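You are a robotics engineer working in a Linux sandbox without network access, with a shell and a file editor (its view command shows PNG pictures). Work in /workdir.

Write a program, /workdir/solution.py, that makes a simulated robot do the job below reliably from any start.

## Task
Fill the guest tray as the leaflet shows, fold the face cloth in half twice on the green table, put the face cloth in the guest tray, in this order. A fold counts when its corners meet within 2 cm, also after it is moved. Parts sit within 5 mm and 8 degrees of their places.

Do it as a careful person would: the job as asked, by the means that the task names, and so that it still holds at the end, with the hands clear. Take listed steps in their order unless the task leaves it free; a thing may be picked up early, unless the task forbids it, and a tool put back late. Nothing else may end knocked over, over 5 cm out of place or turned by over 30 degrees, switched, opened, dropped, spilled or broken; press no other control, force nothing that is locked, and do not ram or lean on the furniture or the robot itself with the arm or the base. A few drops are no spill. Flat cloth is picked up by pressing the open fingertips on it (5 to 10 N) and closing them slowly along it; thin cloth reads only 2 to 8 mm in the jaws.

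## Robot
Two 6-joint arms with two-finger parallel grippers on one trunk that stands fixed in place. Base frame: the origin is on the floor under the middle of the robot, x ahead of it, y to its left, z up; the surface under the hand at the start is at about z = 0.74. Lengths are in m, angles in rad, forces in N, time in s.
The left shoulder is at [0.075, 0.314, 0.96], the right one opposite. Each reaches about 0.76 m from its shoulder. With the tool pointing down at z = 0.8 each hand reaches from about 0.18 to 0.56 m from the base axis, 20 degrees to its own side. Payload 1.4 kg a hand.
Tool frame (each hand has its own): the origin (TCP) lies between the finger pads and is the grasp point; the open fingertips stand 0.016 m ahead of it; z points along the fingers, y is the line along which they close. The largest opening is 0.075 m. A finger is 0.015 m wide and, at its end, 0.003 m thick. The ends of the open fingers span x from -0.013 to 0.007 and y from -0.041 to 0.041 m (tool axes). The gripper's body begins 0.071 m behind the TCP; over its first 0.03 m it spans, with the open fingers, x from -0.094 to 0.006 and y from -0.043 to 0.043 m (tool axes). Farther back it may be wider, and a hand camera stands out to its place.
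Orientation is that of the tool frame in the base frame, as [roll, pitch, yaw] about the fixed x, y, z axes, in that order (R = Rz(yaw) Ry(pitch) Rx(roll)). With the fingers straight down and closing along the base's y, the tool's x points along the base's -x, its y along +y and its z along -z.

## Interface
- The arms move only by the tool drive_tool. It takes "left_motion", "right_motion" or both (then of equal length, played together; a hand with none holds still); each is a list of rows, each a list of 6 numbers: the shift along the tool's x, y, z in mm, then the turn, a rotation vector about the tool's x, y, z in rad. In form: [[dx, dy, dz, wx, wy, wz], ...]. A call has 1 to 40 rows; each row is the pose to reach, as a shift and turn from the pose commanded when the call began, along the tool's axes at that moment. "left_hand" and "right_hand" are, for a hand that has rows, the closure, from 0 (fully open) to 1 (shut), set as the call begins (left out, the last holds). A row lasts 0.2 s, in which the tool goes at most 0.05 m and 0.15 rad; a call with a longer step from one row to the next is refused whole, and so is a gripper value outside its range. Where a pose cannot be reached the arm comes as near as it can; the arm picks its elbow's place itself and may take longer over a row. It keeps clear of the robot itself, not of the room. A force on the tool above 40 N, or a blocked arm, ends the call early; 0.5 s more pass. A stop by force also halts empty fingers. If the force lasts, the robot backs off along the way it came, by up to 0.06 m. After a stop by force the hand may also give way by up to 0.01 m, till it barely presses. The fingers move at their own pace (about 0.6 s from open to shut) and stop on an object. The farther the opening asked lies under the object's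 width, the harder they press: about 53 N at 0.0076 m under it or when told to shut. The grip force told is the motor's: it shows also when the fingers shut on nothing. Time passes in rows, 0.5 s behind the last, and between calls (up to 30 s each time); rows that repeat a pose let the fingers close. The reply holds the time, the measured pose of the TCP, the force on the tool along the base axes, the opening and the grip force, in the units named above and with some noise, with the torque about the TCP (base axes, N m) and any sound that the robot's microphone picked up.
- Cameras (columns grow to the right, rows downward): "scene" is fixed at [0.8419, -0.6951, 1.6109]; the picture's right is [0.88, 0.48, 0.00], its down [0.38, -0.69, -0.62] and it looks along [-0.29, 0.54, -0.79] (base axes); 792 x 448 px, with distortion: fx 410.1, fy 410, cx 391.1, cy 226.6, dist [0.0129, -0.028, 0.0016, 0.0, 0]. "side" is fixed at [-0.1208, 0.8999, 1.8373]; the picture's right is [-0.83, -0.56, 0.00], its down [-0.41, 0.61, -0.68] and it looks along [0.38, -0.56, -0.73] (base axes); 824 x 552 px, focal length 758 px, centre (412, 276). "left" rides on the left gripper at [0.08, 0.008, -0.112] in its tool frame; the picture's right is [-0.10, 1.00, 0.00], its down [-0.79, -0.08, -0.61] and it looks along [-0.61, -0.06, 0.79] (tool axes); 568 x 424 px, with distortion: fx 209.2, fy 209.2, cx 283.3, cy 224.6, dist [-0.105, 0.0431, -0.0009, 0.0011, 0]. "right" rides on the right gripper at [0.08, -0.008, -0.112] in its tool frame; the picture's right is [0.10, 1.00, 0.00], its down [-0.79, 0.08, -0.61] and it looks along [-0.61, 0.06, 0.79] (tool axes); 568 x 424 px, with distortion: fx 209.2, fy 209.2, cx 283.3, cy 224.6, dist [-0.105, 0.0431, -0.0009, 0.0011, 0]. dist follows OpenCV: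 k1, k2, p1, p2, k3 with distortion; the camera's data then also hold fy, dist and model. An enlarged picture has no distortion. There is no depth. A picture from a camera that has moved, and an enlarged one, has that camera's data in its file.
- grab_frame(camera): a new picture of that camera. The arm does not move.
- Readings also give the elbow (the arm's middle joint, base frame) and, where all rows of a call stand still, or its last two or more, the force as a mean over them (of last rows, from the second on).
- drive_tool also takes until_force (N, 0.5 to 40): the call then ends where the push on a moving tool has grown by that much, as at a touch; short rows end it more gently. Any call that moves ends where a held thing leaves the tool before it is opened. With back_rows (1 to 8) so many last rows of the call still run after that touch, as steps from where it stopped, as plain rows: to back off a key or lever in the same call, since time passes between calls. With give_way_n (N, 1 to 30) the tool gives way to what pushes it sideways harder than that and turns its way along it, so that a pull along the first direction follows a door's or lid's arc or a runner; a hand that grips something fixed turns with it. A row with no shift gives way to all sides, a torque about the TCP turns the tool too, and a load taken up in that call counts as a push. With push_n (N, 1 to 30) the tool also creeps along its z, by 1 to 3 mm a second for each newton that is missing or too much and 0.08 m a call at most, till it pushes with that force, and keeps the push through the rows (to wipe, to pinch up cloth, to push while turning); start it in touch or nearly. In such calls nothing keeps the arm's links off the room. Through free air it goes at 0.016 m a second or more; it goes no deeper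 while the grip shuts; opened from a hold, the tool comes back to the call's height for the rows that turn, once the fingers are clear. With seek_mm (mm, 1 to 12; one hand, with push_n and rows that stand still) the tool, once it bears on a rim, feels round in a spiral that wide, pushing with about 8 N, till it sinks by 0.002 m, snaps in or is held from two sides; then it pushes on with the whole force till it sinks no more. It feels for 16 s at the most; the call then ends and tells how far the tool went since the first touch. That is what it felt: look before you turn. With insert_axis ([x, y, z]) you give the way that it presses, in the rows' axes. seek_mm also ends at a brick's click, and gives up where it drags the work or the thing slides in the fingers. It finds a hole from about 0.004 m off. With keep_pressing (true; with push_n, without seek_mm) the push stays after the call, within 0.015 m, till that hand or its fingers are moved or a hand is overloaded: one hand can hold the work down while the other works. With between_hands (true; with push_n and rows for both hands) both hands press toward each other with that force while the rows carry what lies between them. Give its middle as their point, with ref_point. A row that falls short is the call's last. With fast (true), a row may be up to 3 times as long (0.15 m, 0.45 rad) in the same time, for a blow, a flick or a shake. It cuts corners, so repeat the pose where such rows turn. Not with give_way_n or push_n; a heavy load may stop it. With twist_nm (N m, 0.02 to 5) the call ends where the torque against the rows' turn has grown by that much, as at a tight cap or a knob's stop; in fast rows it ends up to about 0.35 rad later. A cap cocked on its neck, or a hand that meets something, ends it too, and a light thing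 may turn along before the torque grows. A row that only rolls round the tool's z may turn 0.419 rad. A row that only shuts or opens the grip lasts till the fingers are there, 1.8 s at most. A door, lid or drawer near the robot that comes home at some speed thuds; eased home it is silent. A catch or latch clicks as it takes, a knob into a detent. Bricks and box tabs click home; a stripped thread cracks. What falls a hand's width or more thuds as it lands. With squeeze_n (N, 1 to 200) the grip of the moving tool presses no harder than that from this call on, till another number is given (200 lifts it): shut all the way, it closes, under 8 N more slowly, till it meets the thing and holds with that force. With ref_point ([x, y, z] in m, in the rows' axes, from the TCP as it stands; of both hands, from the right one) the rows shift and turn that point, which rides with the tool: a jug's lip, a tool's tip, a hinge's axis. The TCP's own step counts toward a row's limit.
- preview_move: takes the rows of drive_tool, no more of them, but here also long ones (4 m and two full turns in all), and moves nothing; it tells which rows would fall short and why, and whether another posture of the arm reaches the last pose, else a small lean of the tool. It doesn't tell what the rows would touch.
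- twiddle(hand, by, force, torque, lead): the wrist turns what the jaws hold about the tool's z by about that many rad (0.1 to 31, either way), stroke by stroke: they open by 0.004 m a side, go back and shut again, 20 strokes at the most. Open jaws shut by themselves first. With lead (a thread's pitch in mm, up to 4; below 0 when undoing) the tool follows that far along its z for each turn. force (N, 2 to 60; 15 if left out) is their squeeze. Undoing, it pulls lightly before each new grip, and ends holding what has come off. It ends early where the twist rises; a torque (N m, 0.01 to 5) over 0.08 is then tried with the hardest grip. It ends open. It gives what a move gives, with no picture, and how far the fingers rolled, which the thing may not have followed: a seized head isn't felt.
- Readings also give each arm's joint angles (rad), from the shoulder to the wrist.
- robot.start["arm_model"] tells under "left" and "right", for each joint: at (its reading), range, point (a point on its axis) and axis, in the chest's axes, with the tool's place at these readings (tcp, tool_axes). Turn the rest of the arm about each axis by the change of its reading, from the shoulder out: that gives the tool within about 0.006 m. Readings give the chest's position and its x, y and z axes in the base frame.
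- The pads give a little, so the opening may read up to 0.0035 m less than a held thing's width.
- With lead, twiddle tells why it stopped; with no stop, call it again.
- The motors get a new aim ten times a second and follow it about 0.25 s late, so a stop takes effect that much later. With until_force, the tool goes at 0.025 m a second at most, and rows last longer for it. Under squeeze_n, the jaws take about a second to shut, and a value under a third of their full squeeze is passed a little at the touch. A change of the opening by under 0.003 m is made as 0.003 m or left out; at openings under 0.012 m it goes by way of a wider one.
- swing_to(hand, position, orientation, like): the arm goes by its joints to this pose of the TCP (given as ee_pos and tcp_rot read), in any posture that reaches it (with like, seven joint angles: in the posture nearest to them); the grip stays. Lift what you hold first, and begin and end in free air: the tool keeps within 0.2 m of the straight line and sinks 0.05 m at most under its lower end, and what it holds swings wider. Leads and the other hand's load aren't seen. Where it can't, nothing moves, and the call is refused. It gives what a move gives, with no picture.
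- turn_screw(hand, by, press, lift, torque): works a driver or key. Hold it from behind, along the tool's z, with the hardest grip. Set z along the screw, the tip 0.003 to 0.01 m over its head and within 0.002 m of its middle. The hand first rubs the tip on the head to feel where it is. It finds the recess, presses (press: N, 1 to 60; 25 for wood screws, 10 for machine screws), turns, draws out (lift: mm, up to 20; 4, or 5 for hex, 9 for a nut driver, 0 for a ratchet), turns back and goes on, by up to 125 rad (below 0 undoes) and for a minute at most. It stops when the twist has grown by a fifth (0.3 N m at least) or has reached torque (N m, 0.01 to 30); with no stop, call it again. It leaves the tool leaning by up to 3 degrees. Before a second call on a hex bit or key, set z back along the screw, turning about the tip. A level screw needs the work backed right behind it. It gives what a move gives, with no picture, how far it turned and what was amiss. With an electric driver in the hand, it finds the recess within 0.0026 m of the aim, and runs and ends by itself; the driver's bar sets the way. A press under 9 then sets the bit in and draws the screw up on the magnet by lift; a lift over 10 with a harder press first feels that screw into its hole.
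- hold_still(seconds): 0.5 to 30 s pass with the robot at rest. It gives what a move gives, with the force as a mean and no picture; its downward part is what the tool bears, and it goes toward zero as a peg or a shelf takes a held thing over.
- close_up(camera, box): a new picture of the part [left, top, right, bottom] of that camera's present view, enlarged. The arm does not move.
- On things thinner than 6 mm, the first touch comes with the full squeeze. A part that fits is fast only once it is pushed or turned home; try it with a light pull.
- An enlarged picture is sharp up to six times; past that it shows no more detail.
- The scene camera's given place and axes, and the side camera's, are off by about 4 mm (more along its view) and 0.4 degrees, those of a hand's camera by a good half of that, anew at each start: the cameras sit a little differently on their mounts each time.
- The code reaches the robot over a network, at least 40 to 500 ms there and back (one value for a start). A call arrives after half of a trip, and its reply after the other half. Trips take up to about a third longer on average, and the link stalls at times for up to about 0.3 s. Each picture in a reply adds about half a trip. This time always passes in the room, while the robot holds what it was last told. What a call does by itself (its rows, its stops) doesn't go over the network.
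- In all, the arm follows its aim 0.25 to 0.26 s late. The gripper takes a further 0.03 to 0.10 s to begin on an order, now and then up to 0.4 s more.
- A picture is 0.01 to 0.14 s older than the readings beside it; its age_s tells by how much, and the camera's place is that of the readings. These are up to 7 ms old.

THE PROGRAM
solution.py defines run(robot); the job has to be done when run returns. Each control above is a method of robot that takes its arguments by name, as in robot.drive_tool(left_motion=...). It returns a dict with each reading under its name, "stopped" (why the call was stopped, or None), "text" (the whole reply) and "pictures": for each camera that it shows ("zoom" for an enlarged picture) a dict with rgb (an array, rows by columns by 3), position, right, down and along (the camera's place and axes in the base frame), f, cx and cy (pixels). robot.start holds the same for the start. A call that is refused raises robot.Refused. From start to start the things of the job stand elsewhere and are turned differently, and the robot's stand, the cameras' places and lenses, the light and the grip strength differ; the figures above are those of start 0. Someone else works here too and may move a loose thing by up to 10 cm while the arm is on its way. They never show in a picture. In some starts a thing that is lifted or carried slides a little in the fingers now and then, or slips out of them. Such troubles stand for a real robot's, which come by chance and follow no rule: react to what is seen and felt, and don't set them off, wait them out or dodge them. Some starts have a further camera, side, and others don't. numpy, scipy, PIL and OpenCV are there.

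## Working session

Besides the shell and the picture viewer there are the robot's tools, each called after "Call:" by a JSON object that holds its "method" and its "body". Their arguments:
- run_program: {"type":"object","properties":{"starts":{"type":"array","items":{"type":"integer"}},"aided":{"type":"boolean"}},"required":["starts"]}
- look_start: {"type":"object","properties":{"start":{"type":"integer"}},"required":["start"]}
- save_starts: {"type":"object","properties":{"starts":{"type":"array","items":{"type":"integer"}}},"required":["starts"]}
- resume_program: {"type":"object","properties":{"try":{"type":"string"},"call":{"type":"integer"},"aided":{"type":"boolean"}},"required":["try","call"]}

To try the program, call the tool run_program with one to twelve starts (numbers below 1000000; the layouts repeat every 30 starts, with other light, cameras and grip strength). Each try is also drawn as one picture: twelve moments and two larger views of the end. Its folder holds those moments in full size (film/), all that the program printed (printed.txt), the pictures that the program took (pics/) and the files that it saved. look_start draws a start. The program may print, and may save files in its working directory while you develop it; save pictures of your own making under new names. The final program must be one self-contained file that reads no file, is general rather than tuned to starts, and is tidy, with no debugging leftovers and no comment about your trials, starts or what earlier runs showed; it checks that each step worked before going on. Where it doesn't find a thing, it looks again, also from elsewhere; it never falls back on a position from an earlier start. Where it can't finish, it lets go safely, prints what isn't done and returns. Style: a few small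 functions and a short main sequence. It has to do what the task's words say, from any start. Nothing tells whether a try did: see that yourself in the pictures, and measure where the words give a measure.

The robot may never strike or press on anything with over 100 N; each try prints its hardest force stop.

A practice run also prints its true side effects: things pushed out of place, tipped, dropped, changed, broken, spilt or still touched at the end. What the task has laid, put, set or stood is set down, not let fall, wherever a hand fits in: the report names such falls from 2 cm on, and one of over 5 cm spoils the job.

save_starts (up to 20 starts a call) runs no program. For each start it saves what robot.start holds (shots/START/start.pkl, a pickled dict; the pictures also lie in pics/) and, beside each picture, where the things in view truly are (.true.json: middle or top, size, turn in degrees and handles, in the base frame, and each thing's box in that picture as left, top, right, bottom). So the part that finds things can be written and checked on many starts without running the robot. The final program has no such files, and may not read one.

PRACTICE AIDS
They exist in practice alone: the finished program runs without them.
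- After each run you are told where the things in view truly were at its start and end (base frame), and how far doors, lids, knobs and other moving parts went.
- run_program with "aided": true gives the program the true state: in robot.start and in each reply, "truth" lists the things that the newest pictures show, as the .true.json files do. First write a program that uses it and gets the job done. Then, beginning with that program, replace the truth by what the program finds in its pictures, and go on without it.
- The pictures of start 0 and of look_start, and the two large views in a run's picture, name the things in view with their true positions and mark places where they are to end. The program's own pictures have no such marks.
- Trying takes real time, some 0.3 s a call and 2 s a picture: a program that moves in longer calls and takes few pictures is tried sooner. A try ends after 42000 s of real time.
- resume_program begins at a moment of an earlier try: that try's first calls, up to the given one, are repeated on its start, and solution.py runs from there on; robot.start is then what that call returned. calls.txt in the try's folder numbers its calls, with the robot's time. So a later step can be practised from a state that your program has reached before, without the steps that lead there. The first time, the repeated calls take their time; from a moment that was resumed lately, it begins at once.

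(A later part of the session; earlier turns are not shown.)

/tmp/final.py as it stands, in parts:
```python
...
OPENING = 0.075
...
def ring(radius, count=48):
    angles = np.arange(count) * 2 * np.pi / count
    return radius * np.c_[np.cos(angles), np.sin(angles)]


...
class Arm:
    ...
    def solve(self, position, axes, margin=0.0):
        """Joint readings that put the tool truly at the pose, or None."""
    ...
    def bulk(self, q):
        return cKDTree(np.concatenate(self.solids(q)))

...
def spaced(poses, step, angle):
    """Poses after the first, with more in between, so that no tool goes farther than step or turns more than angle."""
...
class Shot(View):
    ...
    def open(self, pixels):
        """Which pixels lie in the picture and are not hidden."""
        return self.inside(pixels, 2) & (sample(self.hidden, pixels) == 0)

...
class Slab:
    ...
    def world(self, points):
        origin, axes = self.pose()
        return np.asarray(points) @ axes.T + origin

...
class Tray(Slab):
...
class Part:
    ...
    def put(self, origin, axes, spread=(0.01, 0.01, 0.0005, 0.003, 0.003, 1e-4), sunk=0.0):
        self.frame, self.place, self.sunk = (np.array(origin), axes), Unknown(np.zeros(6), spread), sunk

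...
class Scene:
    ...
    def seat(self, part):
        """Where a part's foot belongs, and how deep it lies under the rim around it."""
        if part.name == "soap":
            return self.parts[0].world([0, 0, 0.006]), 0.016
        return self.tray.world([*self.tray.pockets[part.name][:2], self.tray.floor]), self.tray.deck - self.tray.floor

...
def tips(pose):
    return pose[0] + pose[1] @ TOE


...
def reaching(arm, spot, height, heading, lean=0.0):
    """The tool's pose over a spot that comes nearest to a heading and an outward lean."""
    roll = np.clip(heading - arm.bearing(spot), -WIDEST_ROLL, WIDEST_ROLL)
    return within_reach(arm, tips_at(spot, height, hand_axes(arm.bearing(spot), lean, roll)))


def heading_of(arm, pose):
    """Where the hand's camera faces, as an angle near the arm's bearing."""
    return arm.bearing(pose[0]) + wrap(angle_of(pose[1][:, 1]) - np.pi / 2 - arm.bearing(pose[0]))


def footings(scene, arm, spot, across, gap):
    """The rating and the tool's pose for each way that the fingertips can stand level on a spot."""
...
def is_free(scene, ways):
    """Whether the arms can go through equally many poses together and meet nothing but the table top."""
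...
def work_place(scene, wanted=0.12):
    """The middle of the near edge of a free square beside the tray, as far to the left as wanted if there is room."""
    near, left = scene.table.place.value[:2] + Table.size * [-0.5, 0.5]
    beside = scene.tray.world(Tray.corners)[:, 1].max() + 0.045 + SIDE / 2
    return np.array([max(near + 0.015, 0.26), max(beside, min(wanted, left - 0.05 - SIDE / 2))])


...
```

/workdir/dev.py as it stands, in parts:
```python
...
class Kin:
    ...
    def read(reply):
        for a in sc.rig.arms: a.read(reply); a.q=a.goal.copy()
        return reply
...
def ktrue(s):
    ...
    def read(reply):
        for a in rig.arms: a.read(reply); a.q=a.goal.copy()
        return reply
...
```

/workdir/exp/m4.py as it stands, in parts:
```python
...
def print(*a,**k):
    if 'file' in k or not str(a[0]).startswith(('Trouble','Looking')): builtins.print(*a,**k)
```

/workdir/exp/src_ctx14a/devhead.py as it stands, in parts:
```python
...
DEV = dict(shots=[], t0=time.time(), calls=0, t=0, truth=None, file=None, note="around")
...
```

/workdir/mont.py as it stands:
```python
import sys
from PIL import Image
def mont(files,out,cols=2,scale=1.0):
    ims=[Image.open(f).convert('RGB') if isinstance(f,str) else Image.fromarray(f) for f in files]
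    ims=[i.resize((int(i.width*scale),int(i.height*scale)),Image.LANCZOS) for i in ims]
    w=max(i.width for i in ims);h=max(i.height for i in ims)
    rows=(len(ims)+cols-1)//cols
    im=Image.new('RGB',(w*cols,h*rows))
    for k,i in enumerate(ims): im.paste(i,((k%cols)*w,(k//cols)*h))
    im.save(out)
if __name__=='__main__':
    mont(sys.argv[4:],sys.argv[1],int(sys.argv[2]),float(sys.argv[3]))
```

View /workdir/v/s.png

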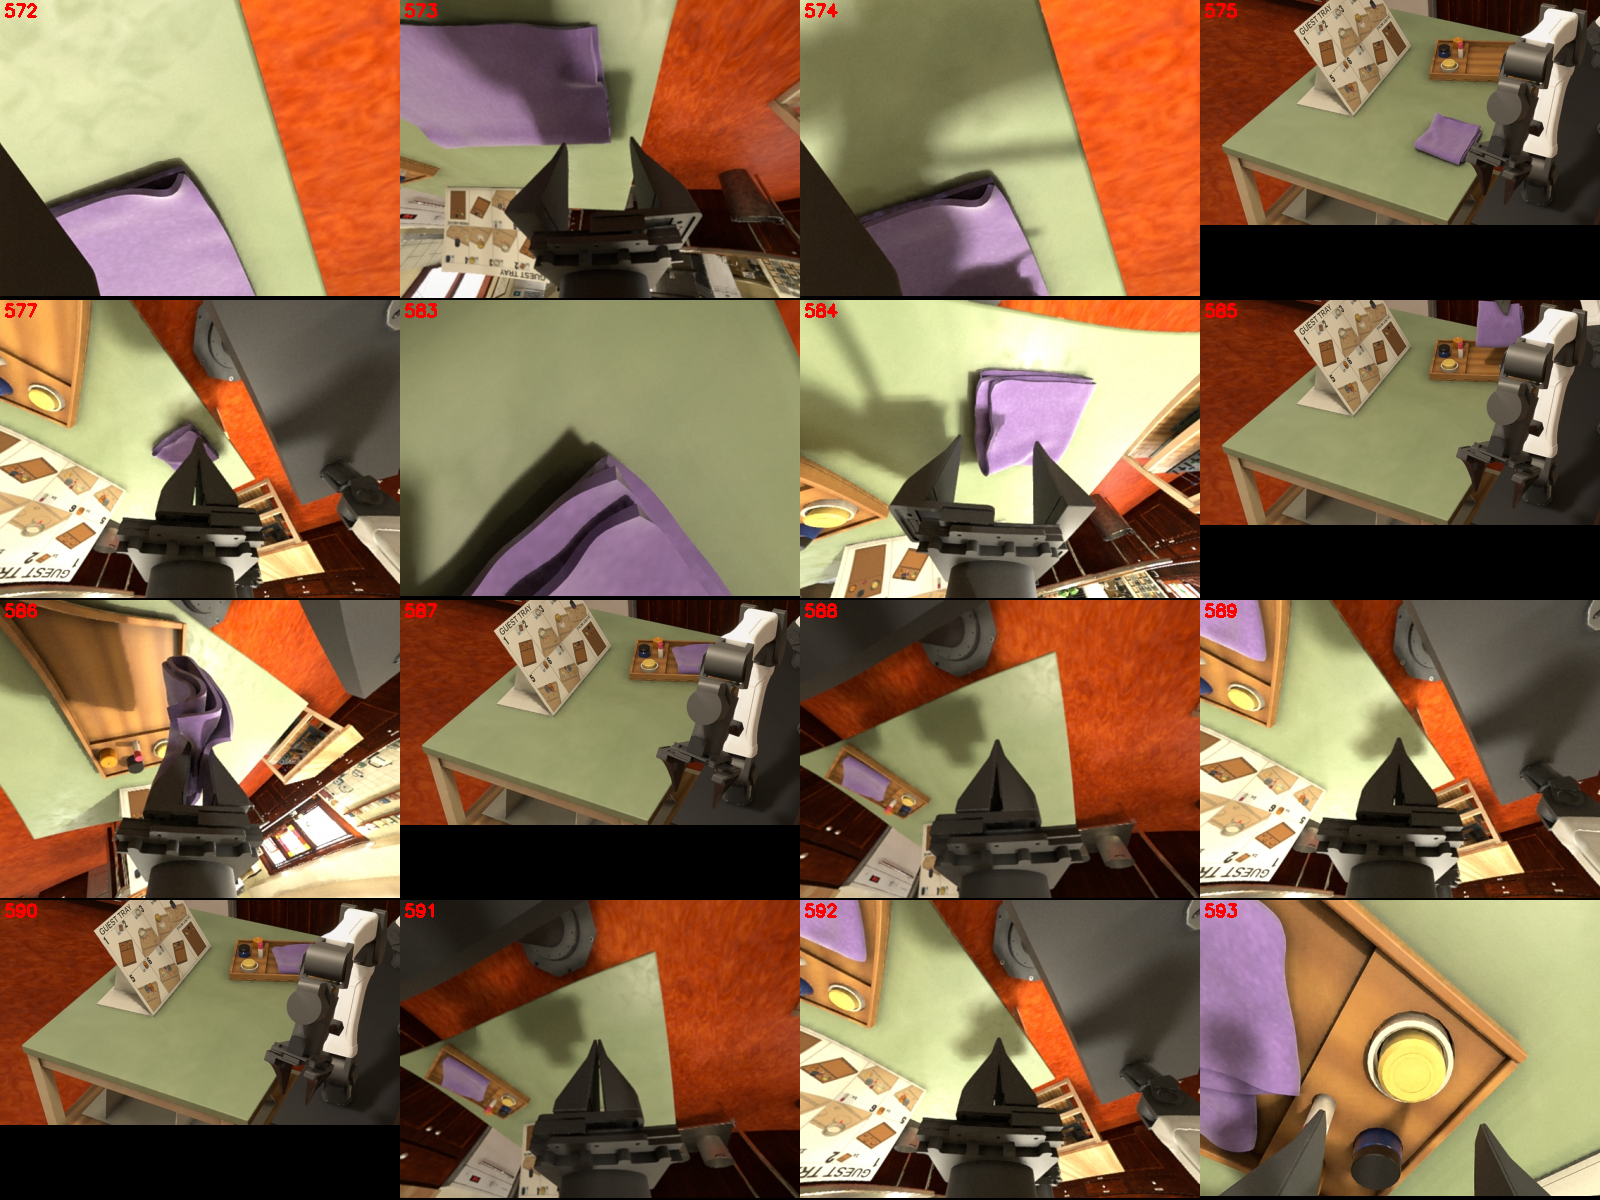

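```bash
cd /workdir && cat src/scene.py; grep -n "def crowding" -A28 src/stow.py; grep -n "def ease" -A12 src/stow.py; grep -n "def check_parts" -A22 src/stow.py; sed -n '2673,2687p' runs/074_start201/calls.txt | tr '\n' ';'
```

```text
# ----------------------------------------------------------------- the scene

STANDING = [np.eye(3)]
LEANING = [spin(at_level(way, 0.0)) for angle in (0.15, 0.3) for way in ring(angle, 10)]
LYING = [turn(2, angle) @ turn(1, np.pi / 2) for angle in np.radians(np.arange(0, 360, 20))]


def leeway_to_turn(axes, angle):
    """How freely a part may turn about each axis as it is fitted standing, leaning or lying."""
    return (0.003, 0.003, 1e-4) if axes[2, 2] > 0.999 else (angle, angle, 1e-4) if axes[2, 2] > 0.7 else (0.003, 0.003, angle)


class Heap:
    """The space that the crumpled cloth may fill: what looks like cloth from somewhere and bare from nowhere."""

    def __init__(self, cells, shots):
        self.cells = cells[self.filled(cells, shots) > 0.5]
        self.tree = cKDTree(np.r_[self.cells, [[0, 0, 0]]])

    @staticmethod
    def filled(cells, shots):
        cloth = bare = 0
        for shot in shots:
            c, seen = shot.colours(shot.project(cells)), shot.sees(cells)
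            cloth = cloth + seen * is_cloth(c) * ramp(c[:, 2], -1.8, -1.4) / min(len(shots), 2)
            bare = np.maximum(bare, seen * (1 - is_cloth(c)) * ramp(c[:, 1], 0.15, 0.05) * np.maximum(is_table(c), ramp(c[:, 0], 0.2, 0.3)))
        return np.minimum(cloth, 1) - 2 * bare

    def clearance(self, points):
        """Distance to the cloth, which may be brushed."""
        gap = np.minimum(self.tree.query(points, distance_upper_bound=0.06)[0], 0.06) - 0.006
        return np.maximum(gap, 0.009 + 0.3 * gap)


class Scene:
    """Where everything is."""

    def __init__(self, rig, table, tray, leaflet):
        self.rig, self.table, self.tray, self.leaflet = rig, table, tray, leaflet
        self.parts, self.heap, self.outline = make_parts(), None, None
        self.cloth_at_tray, self.favoured = False, np.zeros(2)

    def spots(self, step, inset=0.0):
        """A grid on the table around the leaflet."""
        spots = self.table.world(at_level(block(inset - self.table.size / 2, self.table.size / 2 - inset, step), 0))
        return spots[self.leaflet.clearance(spots) > inset]

    def clearances(self, points, but=None):
        """Distances from points to each thing on the table."""
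        return [points[..., 2] - TABLE_Z, self.tray.clearance(points), self.leaflet.clearance(points) - 0.012,
                *[part.clearance(points) - 0.003 for part in self.parts if part.frame and part is not but],
                *([self.heap.clearance(points)] if self.heap and self.heap is not but else [])]

    def room(self, arm, q, gap=None, but=None, neighbour=None):
        """What is free around the links, the fingers, the gripper's body and the load, thing by thing."""
        solids = arm.solids(q, gap)
        groups = [np.concatenate(solids[a:b]) for a, b in ((1, 3), (3, 9), (9, 13))]
        if arm.load:
            but = arm.load
            origin, axes = carried(arm.pose(q), arm.hold)
            groups.append(but.corners[::4] @ axes.T + origin)
        points, firsts = np.concatenate(groups), np.cumsum([0] + [len(group) for group in groups[:-1]])
        gaps = np.minimum.reduceat(self.clearances(points, but) + [self.rig.clearance(arm, points, neighbour)], firsts, 1)
        gaps[-1, 2] = min(gaps[-1, 2], arm.leeway(q) + 0.007)
        return gaps - [0.008, 0.001, 0.007, 0.0][:len(groups)]

    def gap_to_parts(self, arm, q):
        """How far the open hand is from the nearest part."""
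        points = np.concatenate(arm.solids(q, OPENING))
        return min([part.clearance(points).min() for part in self.parts if part.frame], default=np.inf)

    def seat(self, part):
        """Where a part's foot belongs, and how deep it lies under the rim around it."""
        if part.name == "soap":
            return self.parts[0].world([0, 0, 0.006]), 0.016
        return self.tray.world([*self.tray.pockets[part.name][:2], self.tray.floor]), self.tray.deck - self.tray.floor

    def resting(self, part, spots, axes):
        """The origins of a part that stands or lies with its middle over these spots of the table or the tray."""
        ground = self.tray.covers(spots) * np.where(self.tray.local(spots)[..., 1] > 0.048, Tray.deck, Tray.floor)
        middle = ground + (part.height / 2 if axes[2, 2] > 0.7 else part.radius)
        return at_level(spots, TABLE_Z + middle) - axes[:, 2] * part.height / 2

    def locate(self, part, shots, postures):
        """Find a loose part where it was or else anywhere in one of the postures; tells whether it is seen."""
        def evidence(pose):
            part.put(*pose, (0.008, 0.008, 0.0005, *leeway_to_turn(pose[1], 0.2)))
            share = fit_part(part, shots, 0.005)
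            origin, axes = part.pose()
            return share + likeness(part, shots, origin[None], axes[:, 2])[0], (origin, axes)
        before = part.frame and part.pose()
        best = evidence(before) if before else (0, None)
        if best[0] < 1.2:
            spots, found = self.spots(0.006), []
            for other in self.parts:
                spots = spots[other.clearance(at_level(spots, TABLE_Z + 0.02)) > 0] if other.stowed else spots
            for axes in postures:
                origins = self.resting(part, spots, axes)
                found += [(score, (origin, axes)) for origin, score in peaks(origins, likeness(part, shots, origins, axes[:, 2]), 4, 0.015)]
            if part.name != "soap" or self.parts[0].stowed:
                for axes in STANDING + LEANING:
                    origin = self.seat(part)[0] + 0.009 * (UP - axes[:, 2]) + part.radius * np.hypot(*axes[:2, 2]) * UP
                    found.append((likeness(part, shots, origin[None], axes[:, 2])[0], (origin, axes)))
            best = max([best] + [evidence(pose) for score, pose in sorted(found, key=first)[-14:] if score > 0.2], key=first)
        pose = best[1] if best[0] > 1.05 else before
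        log("locate", part.name, best[0], pose and pose[0], pose and pose[1][:, 2], true_things().get(part.name, {}).get("centre"))
        part.frame = None
        if pose:
            part.put(*pose)
        return best[0] > 1.05

    def follow_tray(self, shots, place=None, enough=0.42):
        """Fit the tray, with what is in it, where it was or at a new place; tells whether it is there."""
        stowed = [part for part in self.parts if part.stowed]
        places = [self.tray.local(part.pose()[0]) for part in stowed]
        reach = max((0.015 if place else 0.008) * shot.scale(self.tray.pose()[0]) for shot in shots)
        errors, best = [shot.error for shot in shots if shot.arm], (-1, None)
        for shift in at_level([[0, 0], *ring(0.012, 6)], 0.0):
            if best[0] < 0.6:
                tray = Tray(place or self.tray.place.value, [part.name for part in stowed])
                tray.place.value += shift
                best = max(best, (refine(shots, [tray], [tray.place] + errors, np.geomspace(max(reach, 4), 3, 3)), tray), key=first)
        tray = best[1]
        share = refine(shots, [tray], [tray.place] + errors, (2.5,))
        log("tray", share, tray.place.value)
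        if share > enough:
            self.tray = tray
            for part, place in zip(stowed, places):
                part.put(tray.world(place), part.pose()[1])
        return share > enough

    def find_tray_again(self, shots):
        """Look for a tray that was moved, in one shot after the other."""
        turns = self.tray.place.value[2] + np.radians(np.arange(-87, 88, 3))
        return self.follow_tray(shots) or any(
            self.follow_tray(shots, find_oblong(some, is_wood, Tray.size, TABLE_Z + 0.015, turns))
            for some in [shots] + [[shot] for shot in shots])

    def loose(self):
        return [part for part in self.parts if not part.stowed and all(arm.load is not part for arm in self.rig.arms)]

    def update(self, shots, postures):
        """Take in new shots; gives the loose parts that they don't show."""
        cells = (self.spots(0.01)[:, None] + np.outer(np.arange(0.004, 0.07, 0.01), UP)).reshape(-1, 3)
        self.heap = Heap(cells, shots)
        return [part for part in self.loose() if not self.locate(part, shots, postures)]

    def overview(self):
        return self.rig.look(None, self.table.world(block((-0.35, -0.45, 0), (0.25, 0.45, 0.06), 1)))


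def carried(tool, hold):
    """A held part's pose, from the tool's pose and the tool's pose in the part's frame."""
    axes = tool[1] @ hold[1].T
    return tool[0] - axes @ hold[0], axes


# -------------------------------------------------------------- free movement

DRAWN_IN = np.array([0.0, 0.0, 1.3, 1.4, 0.0, 0.0])
DETOURS = sorted(itertools.product((0, 0.1, 0.25, 0.5, 1), repeat=2), key=sum)


def joint_path(knots, step):
    return [q for a, b in zip(knots, knots[1:]) for q in np.linspace(a, b, 2 + int(np.abs(b - a).max() / step))[1:]]


def route(scene, arm, goal, gap=None):
    """The postures on the most direct way to the goal that keeps clear of everything."""
    def room(postures):
        return np.min([scene.room(arm, q, gap, neighbour=neighbour) for q in postures], (0, 2))
    other = scene.rig.other(arm)
    neighbour = other.bulk(other.goal)
    wanted = np.minimum(0.02, room([arm.goal, goal]) - 0.002)
    ways = []
    for shares in DETOURS:
        knots = [arm.goal, *[q + share * (DRAWN_IN - q) * [0, 1, 1, 1, 0, 0] for q, share in zip((arm.goal, goal), shares)], goal]
        free = room(joint_path(knots, 0.05))
        if np.all(free >= wanted):
            return knots
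        ways.append(((min(free.min(), wanted.min()), np.min(free - wanted)), knots))
    (least, _), knots = max(ways, key=first)
    if least < min(wanted.min() - 0.006, 0.003):
        raise Trouble("there is no free way")
    return knots


def travel(scene, arm, goal, gap=None):
    """Bring an arm to rest at a posture."""
    if goal is None:
        raise Trouble("a pose is out of reach")
    if np.abs(goal - arm.goal).max() > 1e-6:
        knots = route(scene, arm, goal, gap)
        path = joint_path(knots, 0.1)
        behind = [q for q in [arm.goal] + path if np.abs(q - goal).max() > 1e-6]
        ending = [goal + share * (behind[-1] - goal) for share in (0.3, 0.06, 0, 0)]
        scene.rig.play({arm: behind[1:] + ending}, gap and {arm: gap})


def make_way(scene, worker=None):
    """Park the arms, first the one that can get away."""
    arms = [arm for arm in scene.rig.arms if arm is not worker]
    with contextlib.suppress(Trouble):
        travel(scene, arms[-1], arms[-1].parked)
    for arm in arms:
        travel(scene, arm, arm.parked)


def look_round(scene, places=(0, 2, 7)):
    """Shots from some of each hand's lookouts and from the scene camera."""
    shots = []
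    make_way(scene)
    for arm in scene.rig.arms:
        for place in places:
            travel(scene, arm, lookout(arm, *LOOKOUTS[place]))
            shots.append(scene.rig.look(arm))
        travel(scene, arm, arm.parked)
    return [scene.overview()] + shots
36:def crowding(scene, arm, pose, part, gap, leeway=0.0):
37-    """How close a hand comes to other things on its way down to a pose; infinite if it meets them."""
38-    room = np.min([scene.room(arm, arm.solve(*lifted(pose, height)), gap, part)[:, :3] for height in (0.006, 0.03, HOVER)], 0)
39-    room[0, 2] -= 0.006
40-    toes = pose[0] + block((-0.02, -gap / 2, TIP), (0.006, gap / 2, TIP), 1) @ pose[1].T
41-    by_rim = ramp(np.abs(scene.tray.inset(toes) - 0.004).min(), 0.018, 0.006) * (tips(pose)[2] < TABLE_Z + Tray.height + 0.002)
42-    return np.sum(ramp(room, 0.015, 0) ** 2) + 0.3 * by_rim if room.min() > -leeway else np.inf
43-
44-
45-def best_approach(scene, arm, part, hold, origin, gap, posture=np.eye(3)):
46-    """The rating and the tool's pose of the best heading for a hold on a part at origin."""
47-    turns = [posture @ turn(2, angle) for angle in np.radians(np.arange(0, 360, 10))]
48-    poses = [(origin + axes @ hold[0], axes @ hold[1]) for axes in turns]
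49-    rated = [(e + scene.favoured @ pose[1][:2, 1], pose) for pose in poses if (e := ease(arm, pose)) is not None]
50-    best = -np.inf, None
51-    for rating, pose in sorted(rated, key=first, reverse=True):
52-        if rating > best[0]:
53-            best = max(best, (rating - crowding(scene, arm, pose, part, gap), pose), key=first)
54-    return best
55-
56-
57-def release_point(scene, part):
58-    """The lowest that a part's foot goes into its seat with the fingertips still over the rim."""
59-    seat, depth = scene.seat(part)
60-    return seat + max(depth + 0.009 - part.grip, 0) * UP
61-
62-
63-def seating(scene, arm, part, hold):
64-    """The best approach to the part's seat, for a hand that is upright enough to see into it and leaves the foot free."""
27:def ease(arm, pose, margin=0.03):
28-    """How comfortably an arm reaches a pose and the air above it (0 at best), or None."""
29-    postures = [arm.solve(*lifted(pose, height), margin) for height in (-0.005, HOVER)]
30-    if any(q is None for q in postures):
31-        return None
32-    spare = np.minimum(postures - arm.limits[:, 0], arm.limits[:, 1] - postures).min(0)
33-    return -np.sum(ramp(spare, np.array([0.2, 0.2, 0.6, 0.2, 0.3, 0.3]), 0) ** 2) - 0.02 * postures[0][5] ** 2
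34-
35-
36-def crowding(scene, arm, pose, part, gap, leeway=0.0):
37-    """How close a hand comes to other things on its way down to a pose; infinite if it meets them."""
38-    room = np.min([scene.room(arm, arm.solve(*lifted(pose, height)), gap, part)[:, :3] for height in (0.006, 0.03, HOVER)], 0)
39-    room[0, 2] -= 0.006
369:def check_parts(scene):
370-    """Look once more at the parts in the tray, of which the dish goes with the soap; tells whether all are in place."""
371-    for part in scene.parts[1:]:
372-        ratings = seatings(scene, part)
373-        if part.stowed and ratings:
374-            arm, lean = max(ratings, key=ratings.get)
375-            make_way(scene, arm)
376-            travel(scene, arm, arm.solve(*lifted(seating(scene, arm, part, hold_at(part, lean))[1], HOVER)), OPENING)
377-            part.stowed = is_seated(scene, arm, part)
378-    return all(part.stowed for part in scene.parts)
2673 6391.7 s grab_frame;2674 6396.1 s drive_tool;2675 6401.1 s drive_tool;2676 6402.8 s drive_tool;2677 6404.2 s drive_tool;2678 6405.5 s drive_tool;2679 6410.8 s drive_tool;2680 6412.5 s drive_tool;2681 6416.0 s drive_tool;2682 6417.4 s drive_tool;2683 6420.7 s drive_tool;2684 6422.4 s drive_tool;2685 6427.9 s drive_tool;2686 6428.1 s close_up;2687 6432.8 s drive_tool;
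```

```bash
cd /workdir && python3 - <<'E'
import cv2,numpy as np,json,glob
P='runs/074_start201/pics/'
def crop(f,b,s=4):
    im=cv2.imread(P+f)[b[1]:b[3],b[0]:b[2]]; return cv2.resize(im,(520,400),interpolation=cv2.INTER_CUBIC)
print([f.split('/')[-1] for f in sorted(glob.glob(P+'26[6-9]*.png'))])
ims=[crop('2672_left.png',(30,190,200,320)),crop('2698_left.png',(30,190,200,320)),crop('2686_zoom.png',(0,0,2000,2000))]
cv2.imwrite('v/s.png',np.hstack(ims))
E
grep -h -B6 "TAKEN" runs/07[0-3]_*/log.txt 2>/dev/null | grep -h "shut" | cut -c1-90 | head -30; ls runs/073_start75
```

```text
['2662_zoom.png', '2665_zoom.png', '2668_zoom.png', '2671_zoom.png', '2674_zoom.png', '2677_zoom.png', '2680_zoom.png', '2683_zoom.png', '2686_zoom.png', '2689_zoom.png', '2691_left.png', '2699_zoom.png']
[c598 t1020 p174] shut [[18.9, [1.76, -1.0811, -2.4247]]]
[c530 t954 p149] shut [[21.3, [-0.7023, -0.1492, -2.0155]]]
[c496 t1119 p123] shut [[16.6, [-0.4355, -1.2904, -3.7269]]]
[c921 t2155 p228] shut [[13.7, [-0.7799, -0.9877, -3.0351]]]
[c488 t996 p123] shut [[18.7, [-3.7307, -0.3226, -4.5395]]]
[c894 t1764 p220] shut [[21.8, [-1.5209, -0.8444, -3.9089]]]
[c1134 t2222 p286] shut [[20.7, [-0.0932, -1.6031, -4.1105]]]
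[c947 t1927 p229] shut [[12.2, [-1.2968, -1.2331, -3.7287]]]
calls.txt
film
film.png
log.txt
packet1079.pkl
packet1335.pkl
packet833.pkl
pics
printed.txt
shots.pkl
solution.py[ WARN:0@0.032] global loadsave.cpp:275 findDecoder imread_('runs/074_start201/pics/2672_left.png'): can't open/read file: check file path/integrity
Traceback (most recent call last):
  File "<stdin>", line 6, in <module>
  File "<stdin>", line 4, in crop
TypeError: 'NoneType' object is not subscriptable
```

View /workdir/v/s.png

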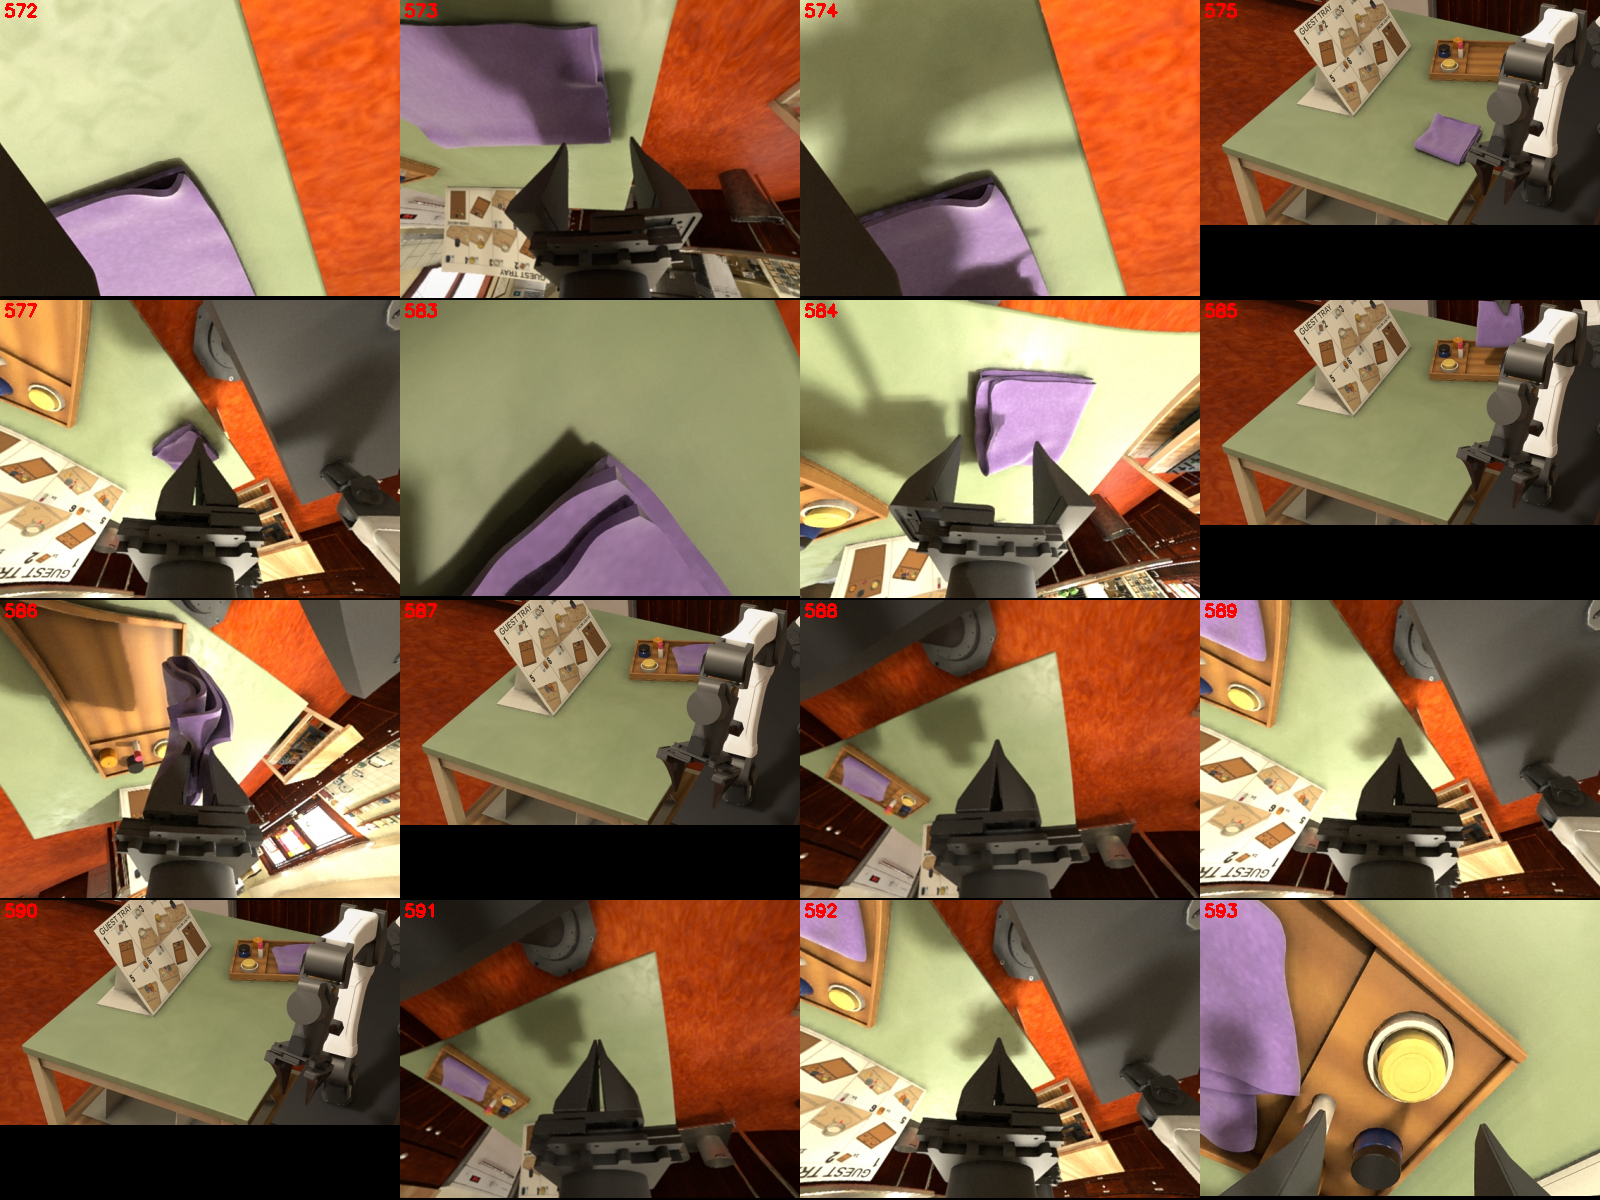

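```bash
cd /workdir && python3 - <<'E'
import cv2,numpy as np,json,glob,os
F=sorted([f for f in glob.glob('runs/074_start201/pics/*.png') if not os.path.basename(f).startswith('000_')],key=lambda f:int(os.path.basename(f).split('_')[0]))
def crop(i,b):
    print(F[i]); im=cv2.imread(F[i])[b[1]:b[3],b[0]:b[2]]; return cv2.resize(im,(480,370),interpolation=cv2.INTER_CUBIC)
ims=[crop(591,(30,190,200,320)),crop(599,(30,190,200,320)),crop(596,(0,0,2000,2000))]
cv2.imwrite('v/s.png',np.hstack(ims))
E
for r in runs/073_start75; do n=$(grep -m1 -B6 TAKEN $r/log.txt | grep shut | sed 's/\[c\([0-9]*\).*/\1/'); sed -n "$((n-5)),$((n+9))p" $r/calls.txt | awk '{printf "%s %.1f %s; ",$1,$2-p,$4; p=$2}'; done
```

```text
runs/074_start201/pics/2759_left.png
runs/074_start201/pics/2786_right.png
runs/074_start201/pics/2780_zoom.png
889 1749.4 drive_tool; 890 5.7 drive_tool; 891 1.6 drive_tool; 892 1.3 drive_tool; 893 1.2 drive_tool; 894 5.0 drive_tool; 895 1.5 drive_tool; 896 3.2 drive_tool; 897 1.4 drive_tool; 898 6.6 drive_tool; 899 1.4 drive_tool; 900 1.6 drive_tool; 901 6.0 drive_tool; 902 0.1 close_up; 903 5.0 drive_tool; 
```

View /workdir/v/s.png

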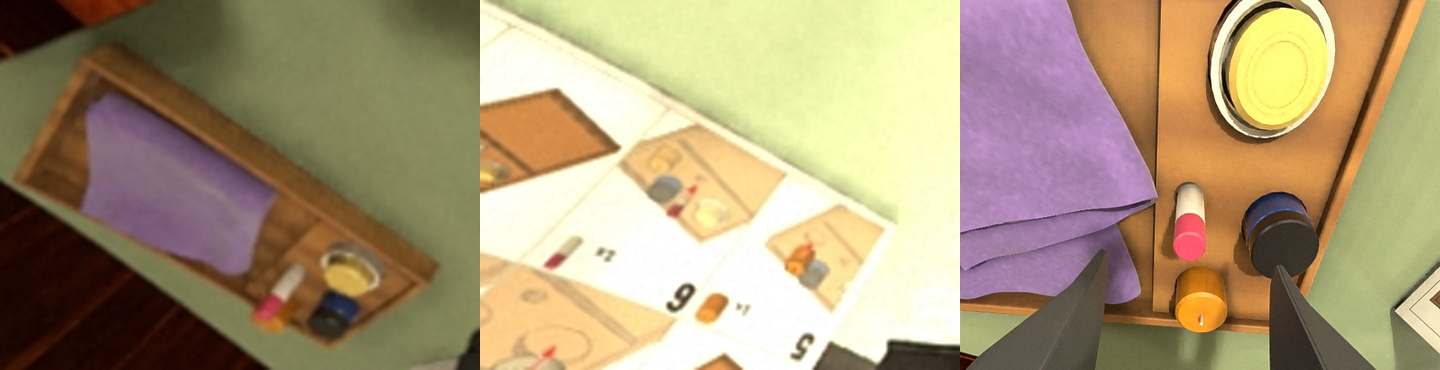

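```bash
cd /workdir && cat dry5.py; cat mk.sh; sed -n 1,40p dry.py 2>/dev/null; grep -n "parked" src/rig.py src/survey.py | head
```

```text
exec(open('/workdir/dev.py').read())
import multiprocessing as mp
def confirm_outline(*a): pass
lift0=lift_off; scoop0=scoop; tl=[]
def lift_off(sc,arms): tl.append((arms[0].side[0],round(abs(np.arcsin(arms[0].pose()[1][2,1])),2).item(),round(np.arcsin(-arms[0].pose()[1][2,0]).item(),2))); lift0(sc,arms)
def one(s):
    sc=ktrue(s%30); sc.heap=None; tl.clear()
    if s>=30: sc.tray.place.value+=np.random.default_rng(s).uniform(-1,1,3)*([.03,.03,.25] if s<120 else [.05,.05,.6])
    for p in sc.parts: p.put(sc.seat(p)[0],np.eye(3)); p.stowed=True
    w=work_place(sc,.175); packet=w+np.array([[.02,-.15],[.168,-.15],[.168,.005],[.02,.005]])
    sc.find_tray_again=lambda s:True; sc.overview=lambda:0; sc.rig.look=lambda *a:0
    play=sc.rig.play; out=[]
    def spy(paths,gaps=None,squeeze=None):
        for a in paths:
            g=(gaps or {}).get(a,a.gap); out.append(round(1000*min(p.clearance(np.concatenate(a.solids(q,g))).min() for q in joint_path([a.goal,*paths[a]],.03) for p in sc.parts[2:])))
        play(paths,gaps,squeeze)
    sc.rig.play=spy; t=time.time(); T=[]
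    def scoop_(*a,sc0=scoop0): T.append(round(time.time()-t)); sc0(*a)
    globals()['scoop']=scoop_
    try: way=put_in_bay(sc,packet)
    except Trouble as e: return s,e
    make_way(sc); n=[]; sc.rig.look=lambda a,*k:n.append(a.side[0]+str(round((tips(a.pose())[2]-.74)*1000))); c=sc.tray.world([*Tray.bay,.02])+at_level(way*.094,0.); k=len(out)
    try: list(shots_around(sc,c,way))
    except Trouble as e: pass
    make_way(sc); return s,np.sign(sc.tray.local(at_level(way,0.)+sc.tray.pose()[0])[:2]),min(out[:k]),min(out[k:]+[999]),list(tl),len(n),n[:1],T
with mp.Pool(2) as p:
    for r in p.imap(one,eval(sys.argv[1])): print(*r,flush=True)
#!/bin/bash
# mk.sh exp/file.py : dev build
cd /workdir; (for f in $(cat src/ORDER); do cat src/$f.py; done; cat src/devhead.py; cat "$@") > solution.py; python3 -m py_compile solution.py; date
grep -oE "^(def|class) \w+" solution.py | sort | uniq -d | sed 's/^/DUPLICATE /' >&2
"""dry.py RUN SHOT: run a resume build of solution.py with a purely kinematic robot that always shows one picture"""
import sys,os,pickle,base64
D=pickle.load(open(f'/workdir/runs/{sys.argv[1]}/shots.pkl','rb'))['shots'][int(sys.argv[2])]
exec(compile(open('/workdir/solution.py').read(),'/workdir/solution.py','exec'))
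os.makedirs('/tmp/dry',exist_ok=True); os.chdir('/tmp/dry')
S=pickle.loads(base64.b64decode(STATES[0]))
class Dry:
    class Refused(Exception): pass
    def __init__(s):
        s.p={d['side']:d['sent'] for d in S['arms']}; s.g={k:.04 for k in s.p}; s.t=0; s.start=s.rep()
    def rep(s):
        pic=dict(rgb=cv2.imdecode(D['rgb'],1),position=D['position'],right=D['axes'][:,0],down=D['axes'][:,1],along=D['axes'][:,2],f=D['focal'][0],cx=D['centre'][0]+.5,cy=D['centre'][1]+.5)
        o=dict(t=s.t,text='t:',stopped=None,truth=D['truth'],pictures={k:pic for k in ('zoom','left','right')})
        for k,p in s.p.items(): o.update({k+'_joint angles':np.insert(inverse(k,*p),2,0),k+'_finger_gap':max(s.g[k],.004),k+'_wrist_force':[0,0,0],k+'_torque':[0,0,0]})
        return o
    def drive_tool(s,**k):
        for a in s.p:
            if a+'_motion' in k:
                r=np.array(k[a+'_motion'][-1]); p,R=s.p[a]; s.p[a]=(p+R@r[:3]/1000,R@spin(r[3:])); n=len(k[a+'_motion'])
            if a+'_hand' in k: s.g[a]=.075*(1-k[a+'_hand'])
        s.t+=.2*n+.5; return s.rep()
    def grab_frame(s,camera,box=None):
        import copy
        o=s.rep(); src=View(o['pictures']['zoom']); rig=DEV['scene'].rig; v=copy.copy(rig.lenses[camera]); given=v.position,v.axes
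        v.position,v.axes=eye_pose(getattr(rig,camera),getattr(rig,camera).q) if camera!='scene' else nudged(*given,rig.scene_error.value)
        if box: k=v.size[0]/(box[2]-box[0]); v.focal=v.focal*k; v.centre=(v.centre-box[:2])*k; v.dist=v.dist*0
        U=np.stack(np.meshgrid(*map(np.arange,v.size)),-1); P=src.project(v.on_level(U,.744)); rgb=sample(src.rgb,P)
        o['pictures'][camera]=o['pictures']['zoom']=dict(rgb=rgb,position=given[0],right=given[1][:,0],down=given[1][:,1],along=given[1][:,2],f=v.focal[0],fy=v.focal[1],cx=v.centre[0]+.5,cy=v.centre[1]+.5,dist=v.dist); return o
    close_up=grab_frame
    def __getattr__(s,n): return lambda **k:s.rep()
run(Dry()); print(''.join(l[:200] for l in open('log.txt').readlines()[-int(sys.argv[3]) if len(sys.argv)>3 else -2:]))
src/rig.py:88:        self.sent = self.adrift = self.parked = self.parked_bulk = self.load = self.hold = None
src/rig.py:277:        """Distance from points of one arm to the trunk, its own base and the other arm, parked unless given."""
src/rig.py:280:                                  (neighbour or self.other(arm).parked_bulk).query(points, distance_upper_bound=0.07)[0] - 0.025])
src/survey.py:35:    rig.swing({arm: arm.parked for arm in rig.arms})
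src/survey.py:42:        rig.swing({arm: arm.parked})
src/survey.py:49:        arm.parked = parking_posture(rig, arm)
src/survey.py:50:        arm.parked_bulk = arm.bulk(arm.parked)
```

```bash
cd /workdir && grep -n "def ktrue" -B22 -A18 dev.py | cut -c1-220; sed -n 1,67p src/survey.py | grep -n "def parking_posture" -A14; grep -n "def dev_why" -A4 src/devhead.py dev.py; grep -n "class Tray" -A42 src/things.py | grep -v '^\d*-$' | head -48
```

```text
78-            if a+'_hand' in k: s.g[a]=.075*(1-k[a+'_hand'])
79-        return s.rep()
80-    def __getattr__(s,n): return lambda **k:s.rep()
81-def kscene(f):
82-    D=pickle.load(open('/workdir/runs/'+f,'rb')); sc=dev_load(Kin(D),D)
83-    def read(reply):
84-        for a in sc.rig.arms: a.read(reply); a.q=a.goal.copy()
85-        return reply
86-    sc.rig.read=read; return sc
87-
88-def reshot(sc,run,p,side=None,gap=.04):
89-    """Rebuild picture p of a run as a Shot, with the calibration of scene sc."""
90-    F=sorted([f for f in glob.glob(f'/workdir/runs/{run}/pics/*.png') if not os.path.basename(f).startswith('000_')],key=lambda f:int(os.path.basename(f).split('_')[0]))
91-    pic=json.load(open(F[p][:-3]+'json')); pic['rgb']=cv2.imread(F[p])[:,:,::-1].copy(); v=View(pic); rig=sc.rig; best=(9,None)
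92-    if v.position[2]>1.45: return Shot(pic,rig,None)
93-    for a in rig.arms:
94-        a.q=a.parked.copy()
95-        R=v.axes@a.eye[1].T; U,_,Vt=np.linalg.svd(R); R=U@Vt; q=inverse(a.side,v.position-R@a.eye[0],R)
96-        if q is not None and side in(None,a.side) and np.all(q>a.limits[:,0]-.04) and np.all(q<a.limits[:,1]+.04): best=min(best,(a.distance(v.position),a,q),key=first)
97-    a=best[1]; a.q=best[2]; a.gap=gap
98-    return Shot(pic,rig,a)
99-
100:def ktrue(s):
101-    sc=true_scene(s); rig=sc.rig
102-    for a in rig.arms: a.sent=forward(a.side,a.goal); a.adrift=False
103-    rig.robot=Kin(dict(arms=[dict(side=a.side,sent=a.sent) for a in rig.arms]))
104-    def read(reply):
105-        for a in rig.arms: a.read(reply); a.q=a.goal.copy()
106-        return reply
107-    rig.read=read; return sc
17:def parking_posture(rig, arm):
18-    """A folded posture that keeps out of the scene camera's view of the table."""
19-    lens = rig.lenses["scene"]
20-    costs = []
21-    postures = [np.array([swivel, -0.5, 1.9, 1.2, np.pi / 2, 0]) for swivel in (-0.3, -0.7, -1.1, -1.5)]
22-    for q in postures:
23-        shadow = lens.on_level(lens.project(np.concatenate(arm.solids(q))), TABLE_Z)
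24-        costs.append(np.mean(box_distance(shadow[:, :2], (0.17, -0.55), (0.9, 0.55)) < 0) - 0.01 * q[0])
25-    return postures[np.argmin(costs)]
26-
27-
28-def calibrate(shots, bodies, reaches):
29-    """Fit the arms, the cameras and the bodies to all the shots together."""
30-    return refine(shots, bodies, [body.place for body in bodies] + [u for shot in shots for u in shot.unknowns], reaches)
31-
src/devhead.py:87:def dev_why(*a):
src/devhead.py-88-    DEV['why'] = fmt(a)
src/devhead.py-89-    if DEV.get('whys'): log('why', *a)
src/devhead.py-90-def dev_zoom(scene, note, r=0.11):
src/devhead.py-91-    c = true_things().get('cloth')
40:class Tray(Slab):
41-    size, height, deck, floor, bay = np.array([0.216, 0.32]), 0.026, 0.018, 0.006, (0.0, -0.052)
42-    pockets = {"dish": (-0.06, 0.1, 0.029), "pot": (0.02, 0.124, 0.021),
43-               "candle": (0.074, 0.082, 0.0185), "balm": (0.008, 0.068, 0.009)}
44-    corners = np.concatenate([at_level(oblong(*size), 0.0), at_level(oblong(*size), height - 0.0004)])
45-
46-    def __init__(self, place, filled=()):
47-        super().__init__(place)
48-        self.filled = filled
49-
50-    def covers(self, points, margin=0.0):
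51-        return box_distance(self.local(points)[..., :2], -self.size / 2, self.size / 2) < margin
52-
53-    def rim(self, name):
54-        x, y, radius = self.pockets[name]
55-        return at_level(ring(radius) + [x, y], self.deck)
56-
57-    def outlines(self, eye):
58-        def sunk(inner, outer):
59-            return is_wood(outer) * ramp(outer[..., 2] - inner[..., 2], 0.03, 0.2) * ramp(inner[..., 0], 0.14, 0.24)
60-        return [(*silhouette(self.corners, eye, 0.006), lambda inner, outer: is_wood(inner) * is_table(outer)),
61-                *[(*along_loop(self.rim(name), 0.003), sunk) for name in self.pockets if name not in self.filled]]
62-
63-    def clearance(self, points):
64-        """Distance to the rim and to the deck with the pockets."""
65-        p = self.local(points)
66-        x, y = self.size / 2
67-        mirrored = np.concatenate([np.abs(p[..., :2]), p[..., 2:]], -1)
68-        return np.minimum.reduce([box_distance(mirrored, (x - 0.008, -y, -1), (x, y, self.height)),
69-                                  box_distance(mirrored, (-x, y - 0.008, -1), (x, y, self.height)),
70-                                  box_distance(p, (-x, 0.048, -1), (x, y, self.deck))])
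71-
72-
73-class Leaflet(Slab):
74-    sheet = np.array([[-0.096, -0.21, 0], [-0.096, 0.21, 0], [0.04, 0.21, 0.265], [0.04, -0.21, 0.265]])
75-
76-    def corners(self):
77-        return self.world(np.r_[along_loop(self.sheet, 0.05)[0], self.sheet, [[0.096, -0.21, 0], [0.096, 0.21, 0]]])
78-
79-    def clearance(self, points):
80-        x, y, z = np.moveaxis(self.local(points), -1, 0)
81-        return np.maximum.reduce([np.abs(y) - 0.21, z - 0.265, x - 0.096, 0.457 * z - 0.89 * (x + 0.096)])
82-grep: warning: stray \ before d
```

```bash
cd /workdir && cat > dry6.py <<'E'
exec(open('/workdir/dev.py').read())
import multiprocessing as mp
def one(s):
    out=[]
    for park in (-.3,-.7,-1.1):
      sc=ktrue(s); sc.heap=None; rig=sc.rig; arm=rig.right
      for p in sc.parts: p.put(sc.seat(p)[0],np.eye(3)); p.stowed=True
      L=rig.left; L.parked=np.array([park,-.5,1.9,1.2,np.pi/2,0]); L.parked_bulk=L.bulk(L.parked); L.goal=L.q=L.parked.copy()
      spot=sc.tray.world([*Tray.bay,0])[:2]; res=[]
      for rating,pose in sorted([o for across in ring(1,8)[:4] for o in footings(sc,arm,spot,across,OPENING)],key=first,reverse=True)[:5]:
        h=heading_of(arm,reaching(arm,tips(pose),.38,heading_of(arm,pose)))
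        stages=[(0.1,.38),*np.linspace((0.13,.38),(0.18,0.035),5)]
        try:
            way=[reaching(arm,work_place(sc)+[a,0],z,h) for a,z in stages]
            while way and not is_free(sc,{arm:way}): way.pop()
            ok=all(arm.solve(*p) is not None for p in spaced({arm:[reaching(arm,tips(pose),.38,h)]+way},.03,.11)[arm])
            res.append(str(len(way))+('' if ok else '!'))
        except Trouble: res.append('X')
      out.append(''.join(res))
    return s,work_place(sc).round(2),out,DEV.get('why')
with mp.Pool(2) as p:
    for r in p.imap(one,eval(sys.argv[1])): print(*r,flush=True)
E
time python3 dry6.py 'range(30)'
```

```text
0 [0.28 0.16] ['66666', '66666', '66666'] None
1 [0.26 0.12] ['66666', '66666', '66666'] None
2 [0.28 0.19] ['66666', '66666', '66666'] None
3 [0.28 0.12] ['66666', '66666', '66666'] None
4 [0.26 0.12] ['66666', '66666', '66666'] None
5 [0.28 0.12] ['66666', '66666', '66666'] None
6 [0.33 0.18] ['66666', '66666', '66666'] None
7 [0.28 0.15] ['66666', '66666', '66666'] None
8 [0.33 0.12] ['66666', '66666', '66666'] None
9 [0.26 0.14] ['66666', '66666', '66666'] None
10 [0.28 0.12] ['66666', '66666', '66666'] None
11 [0.26 0.23] ['66666', '66666', '66666'] None
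12 [0.26 0.14] ['66666', '66666', '66666'] None
13 [0.28 0.12] ['66666', '66666', '66666'] None
14 [0.26 0.12] ['66666', '66666', '66666'] None
15 [0.28 0.2 ] ['66666', '66666', '66666'] None
16 [0.26 0.12] ['66666', '66666', '66666'] None
17 [0.33 0.12] ['66666', '66666', '66666'] None
18 [0.26 0.12] ['66666', '66666', '66666'] None
19 [0.26 0.12] ['66666', '66666', '66666'] None
20 [0.33 0.23] ['66666', '66666', '66666'] None
21 [0.28 0.12] ['66666', '66666', '66666'] None
22 [0.28 0.14] ['66666', '66666', '66666'] None
23 [0.26 0.12] ['66666', '66666', '66666'] None
24 [0.26 0.16] ['66666', '66666', '66666'] None
25 [0.28 0.12] ['66666', '66666', '66666'] None
26 [0.26 0.13] ['66666', '66666', '66666'] None
27 [0.28 0.13] ['66666', '66666', '66666'] None
28 [0.26 0.21] ['66666', '66666', '66666'] None
29 [0.26 0.12] ['66666', '66666', '66666'] None
real	0m16.548s
user	0m30.140s
sys	0m0.298s
```

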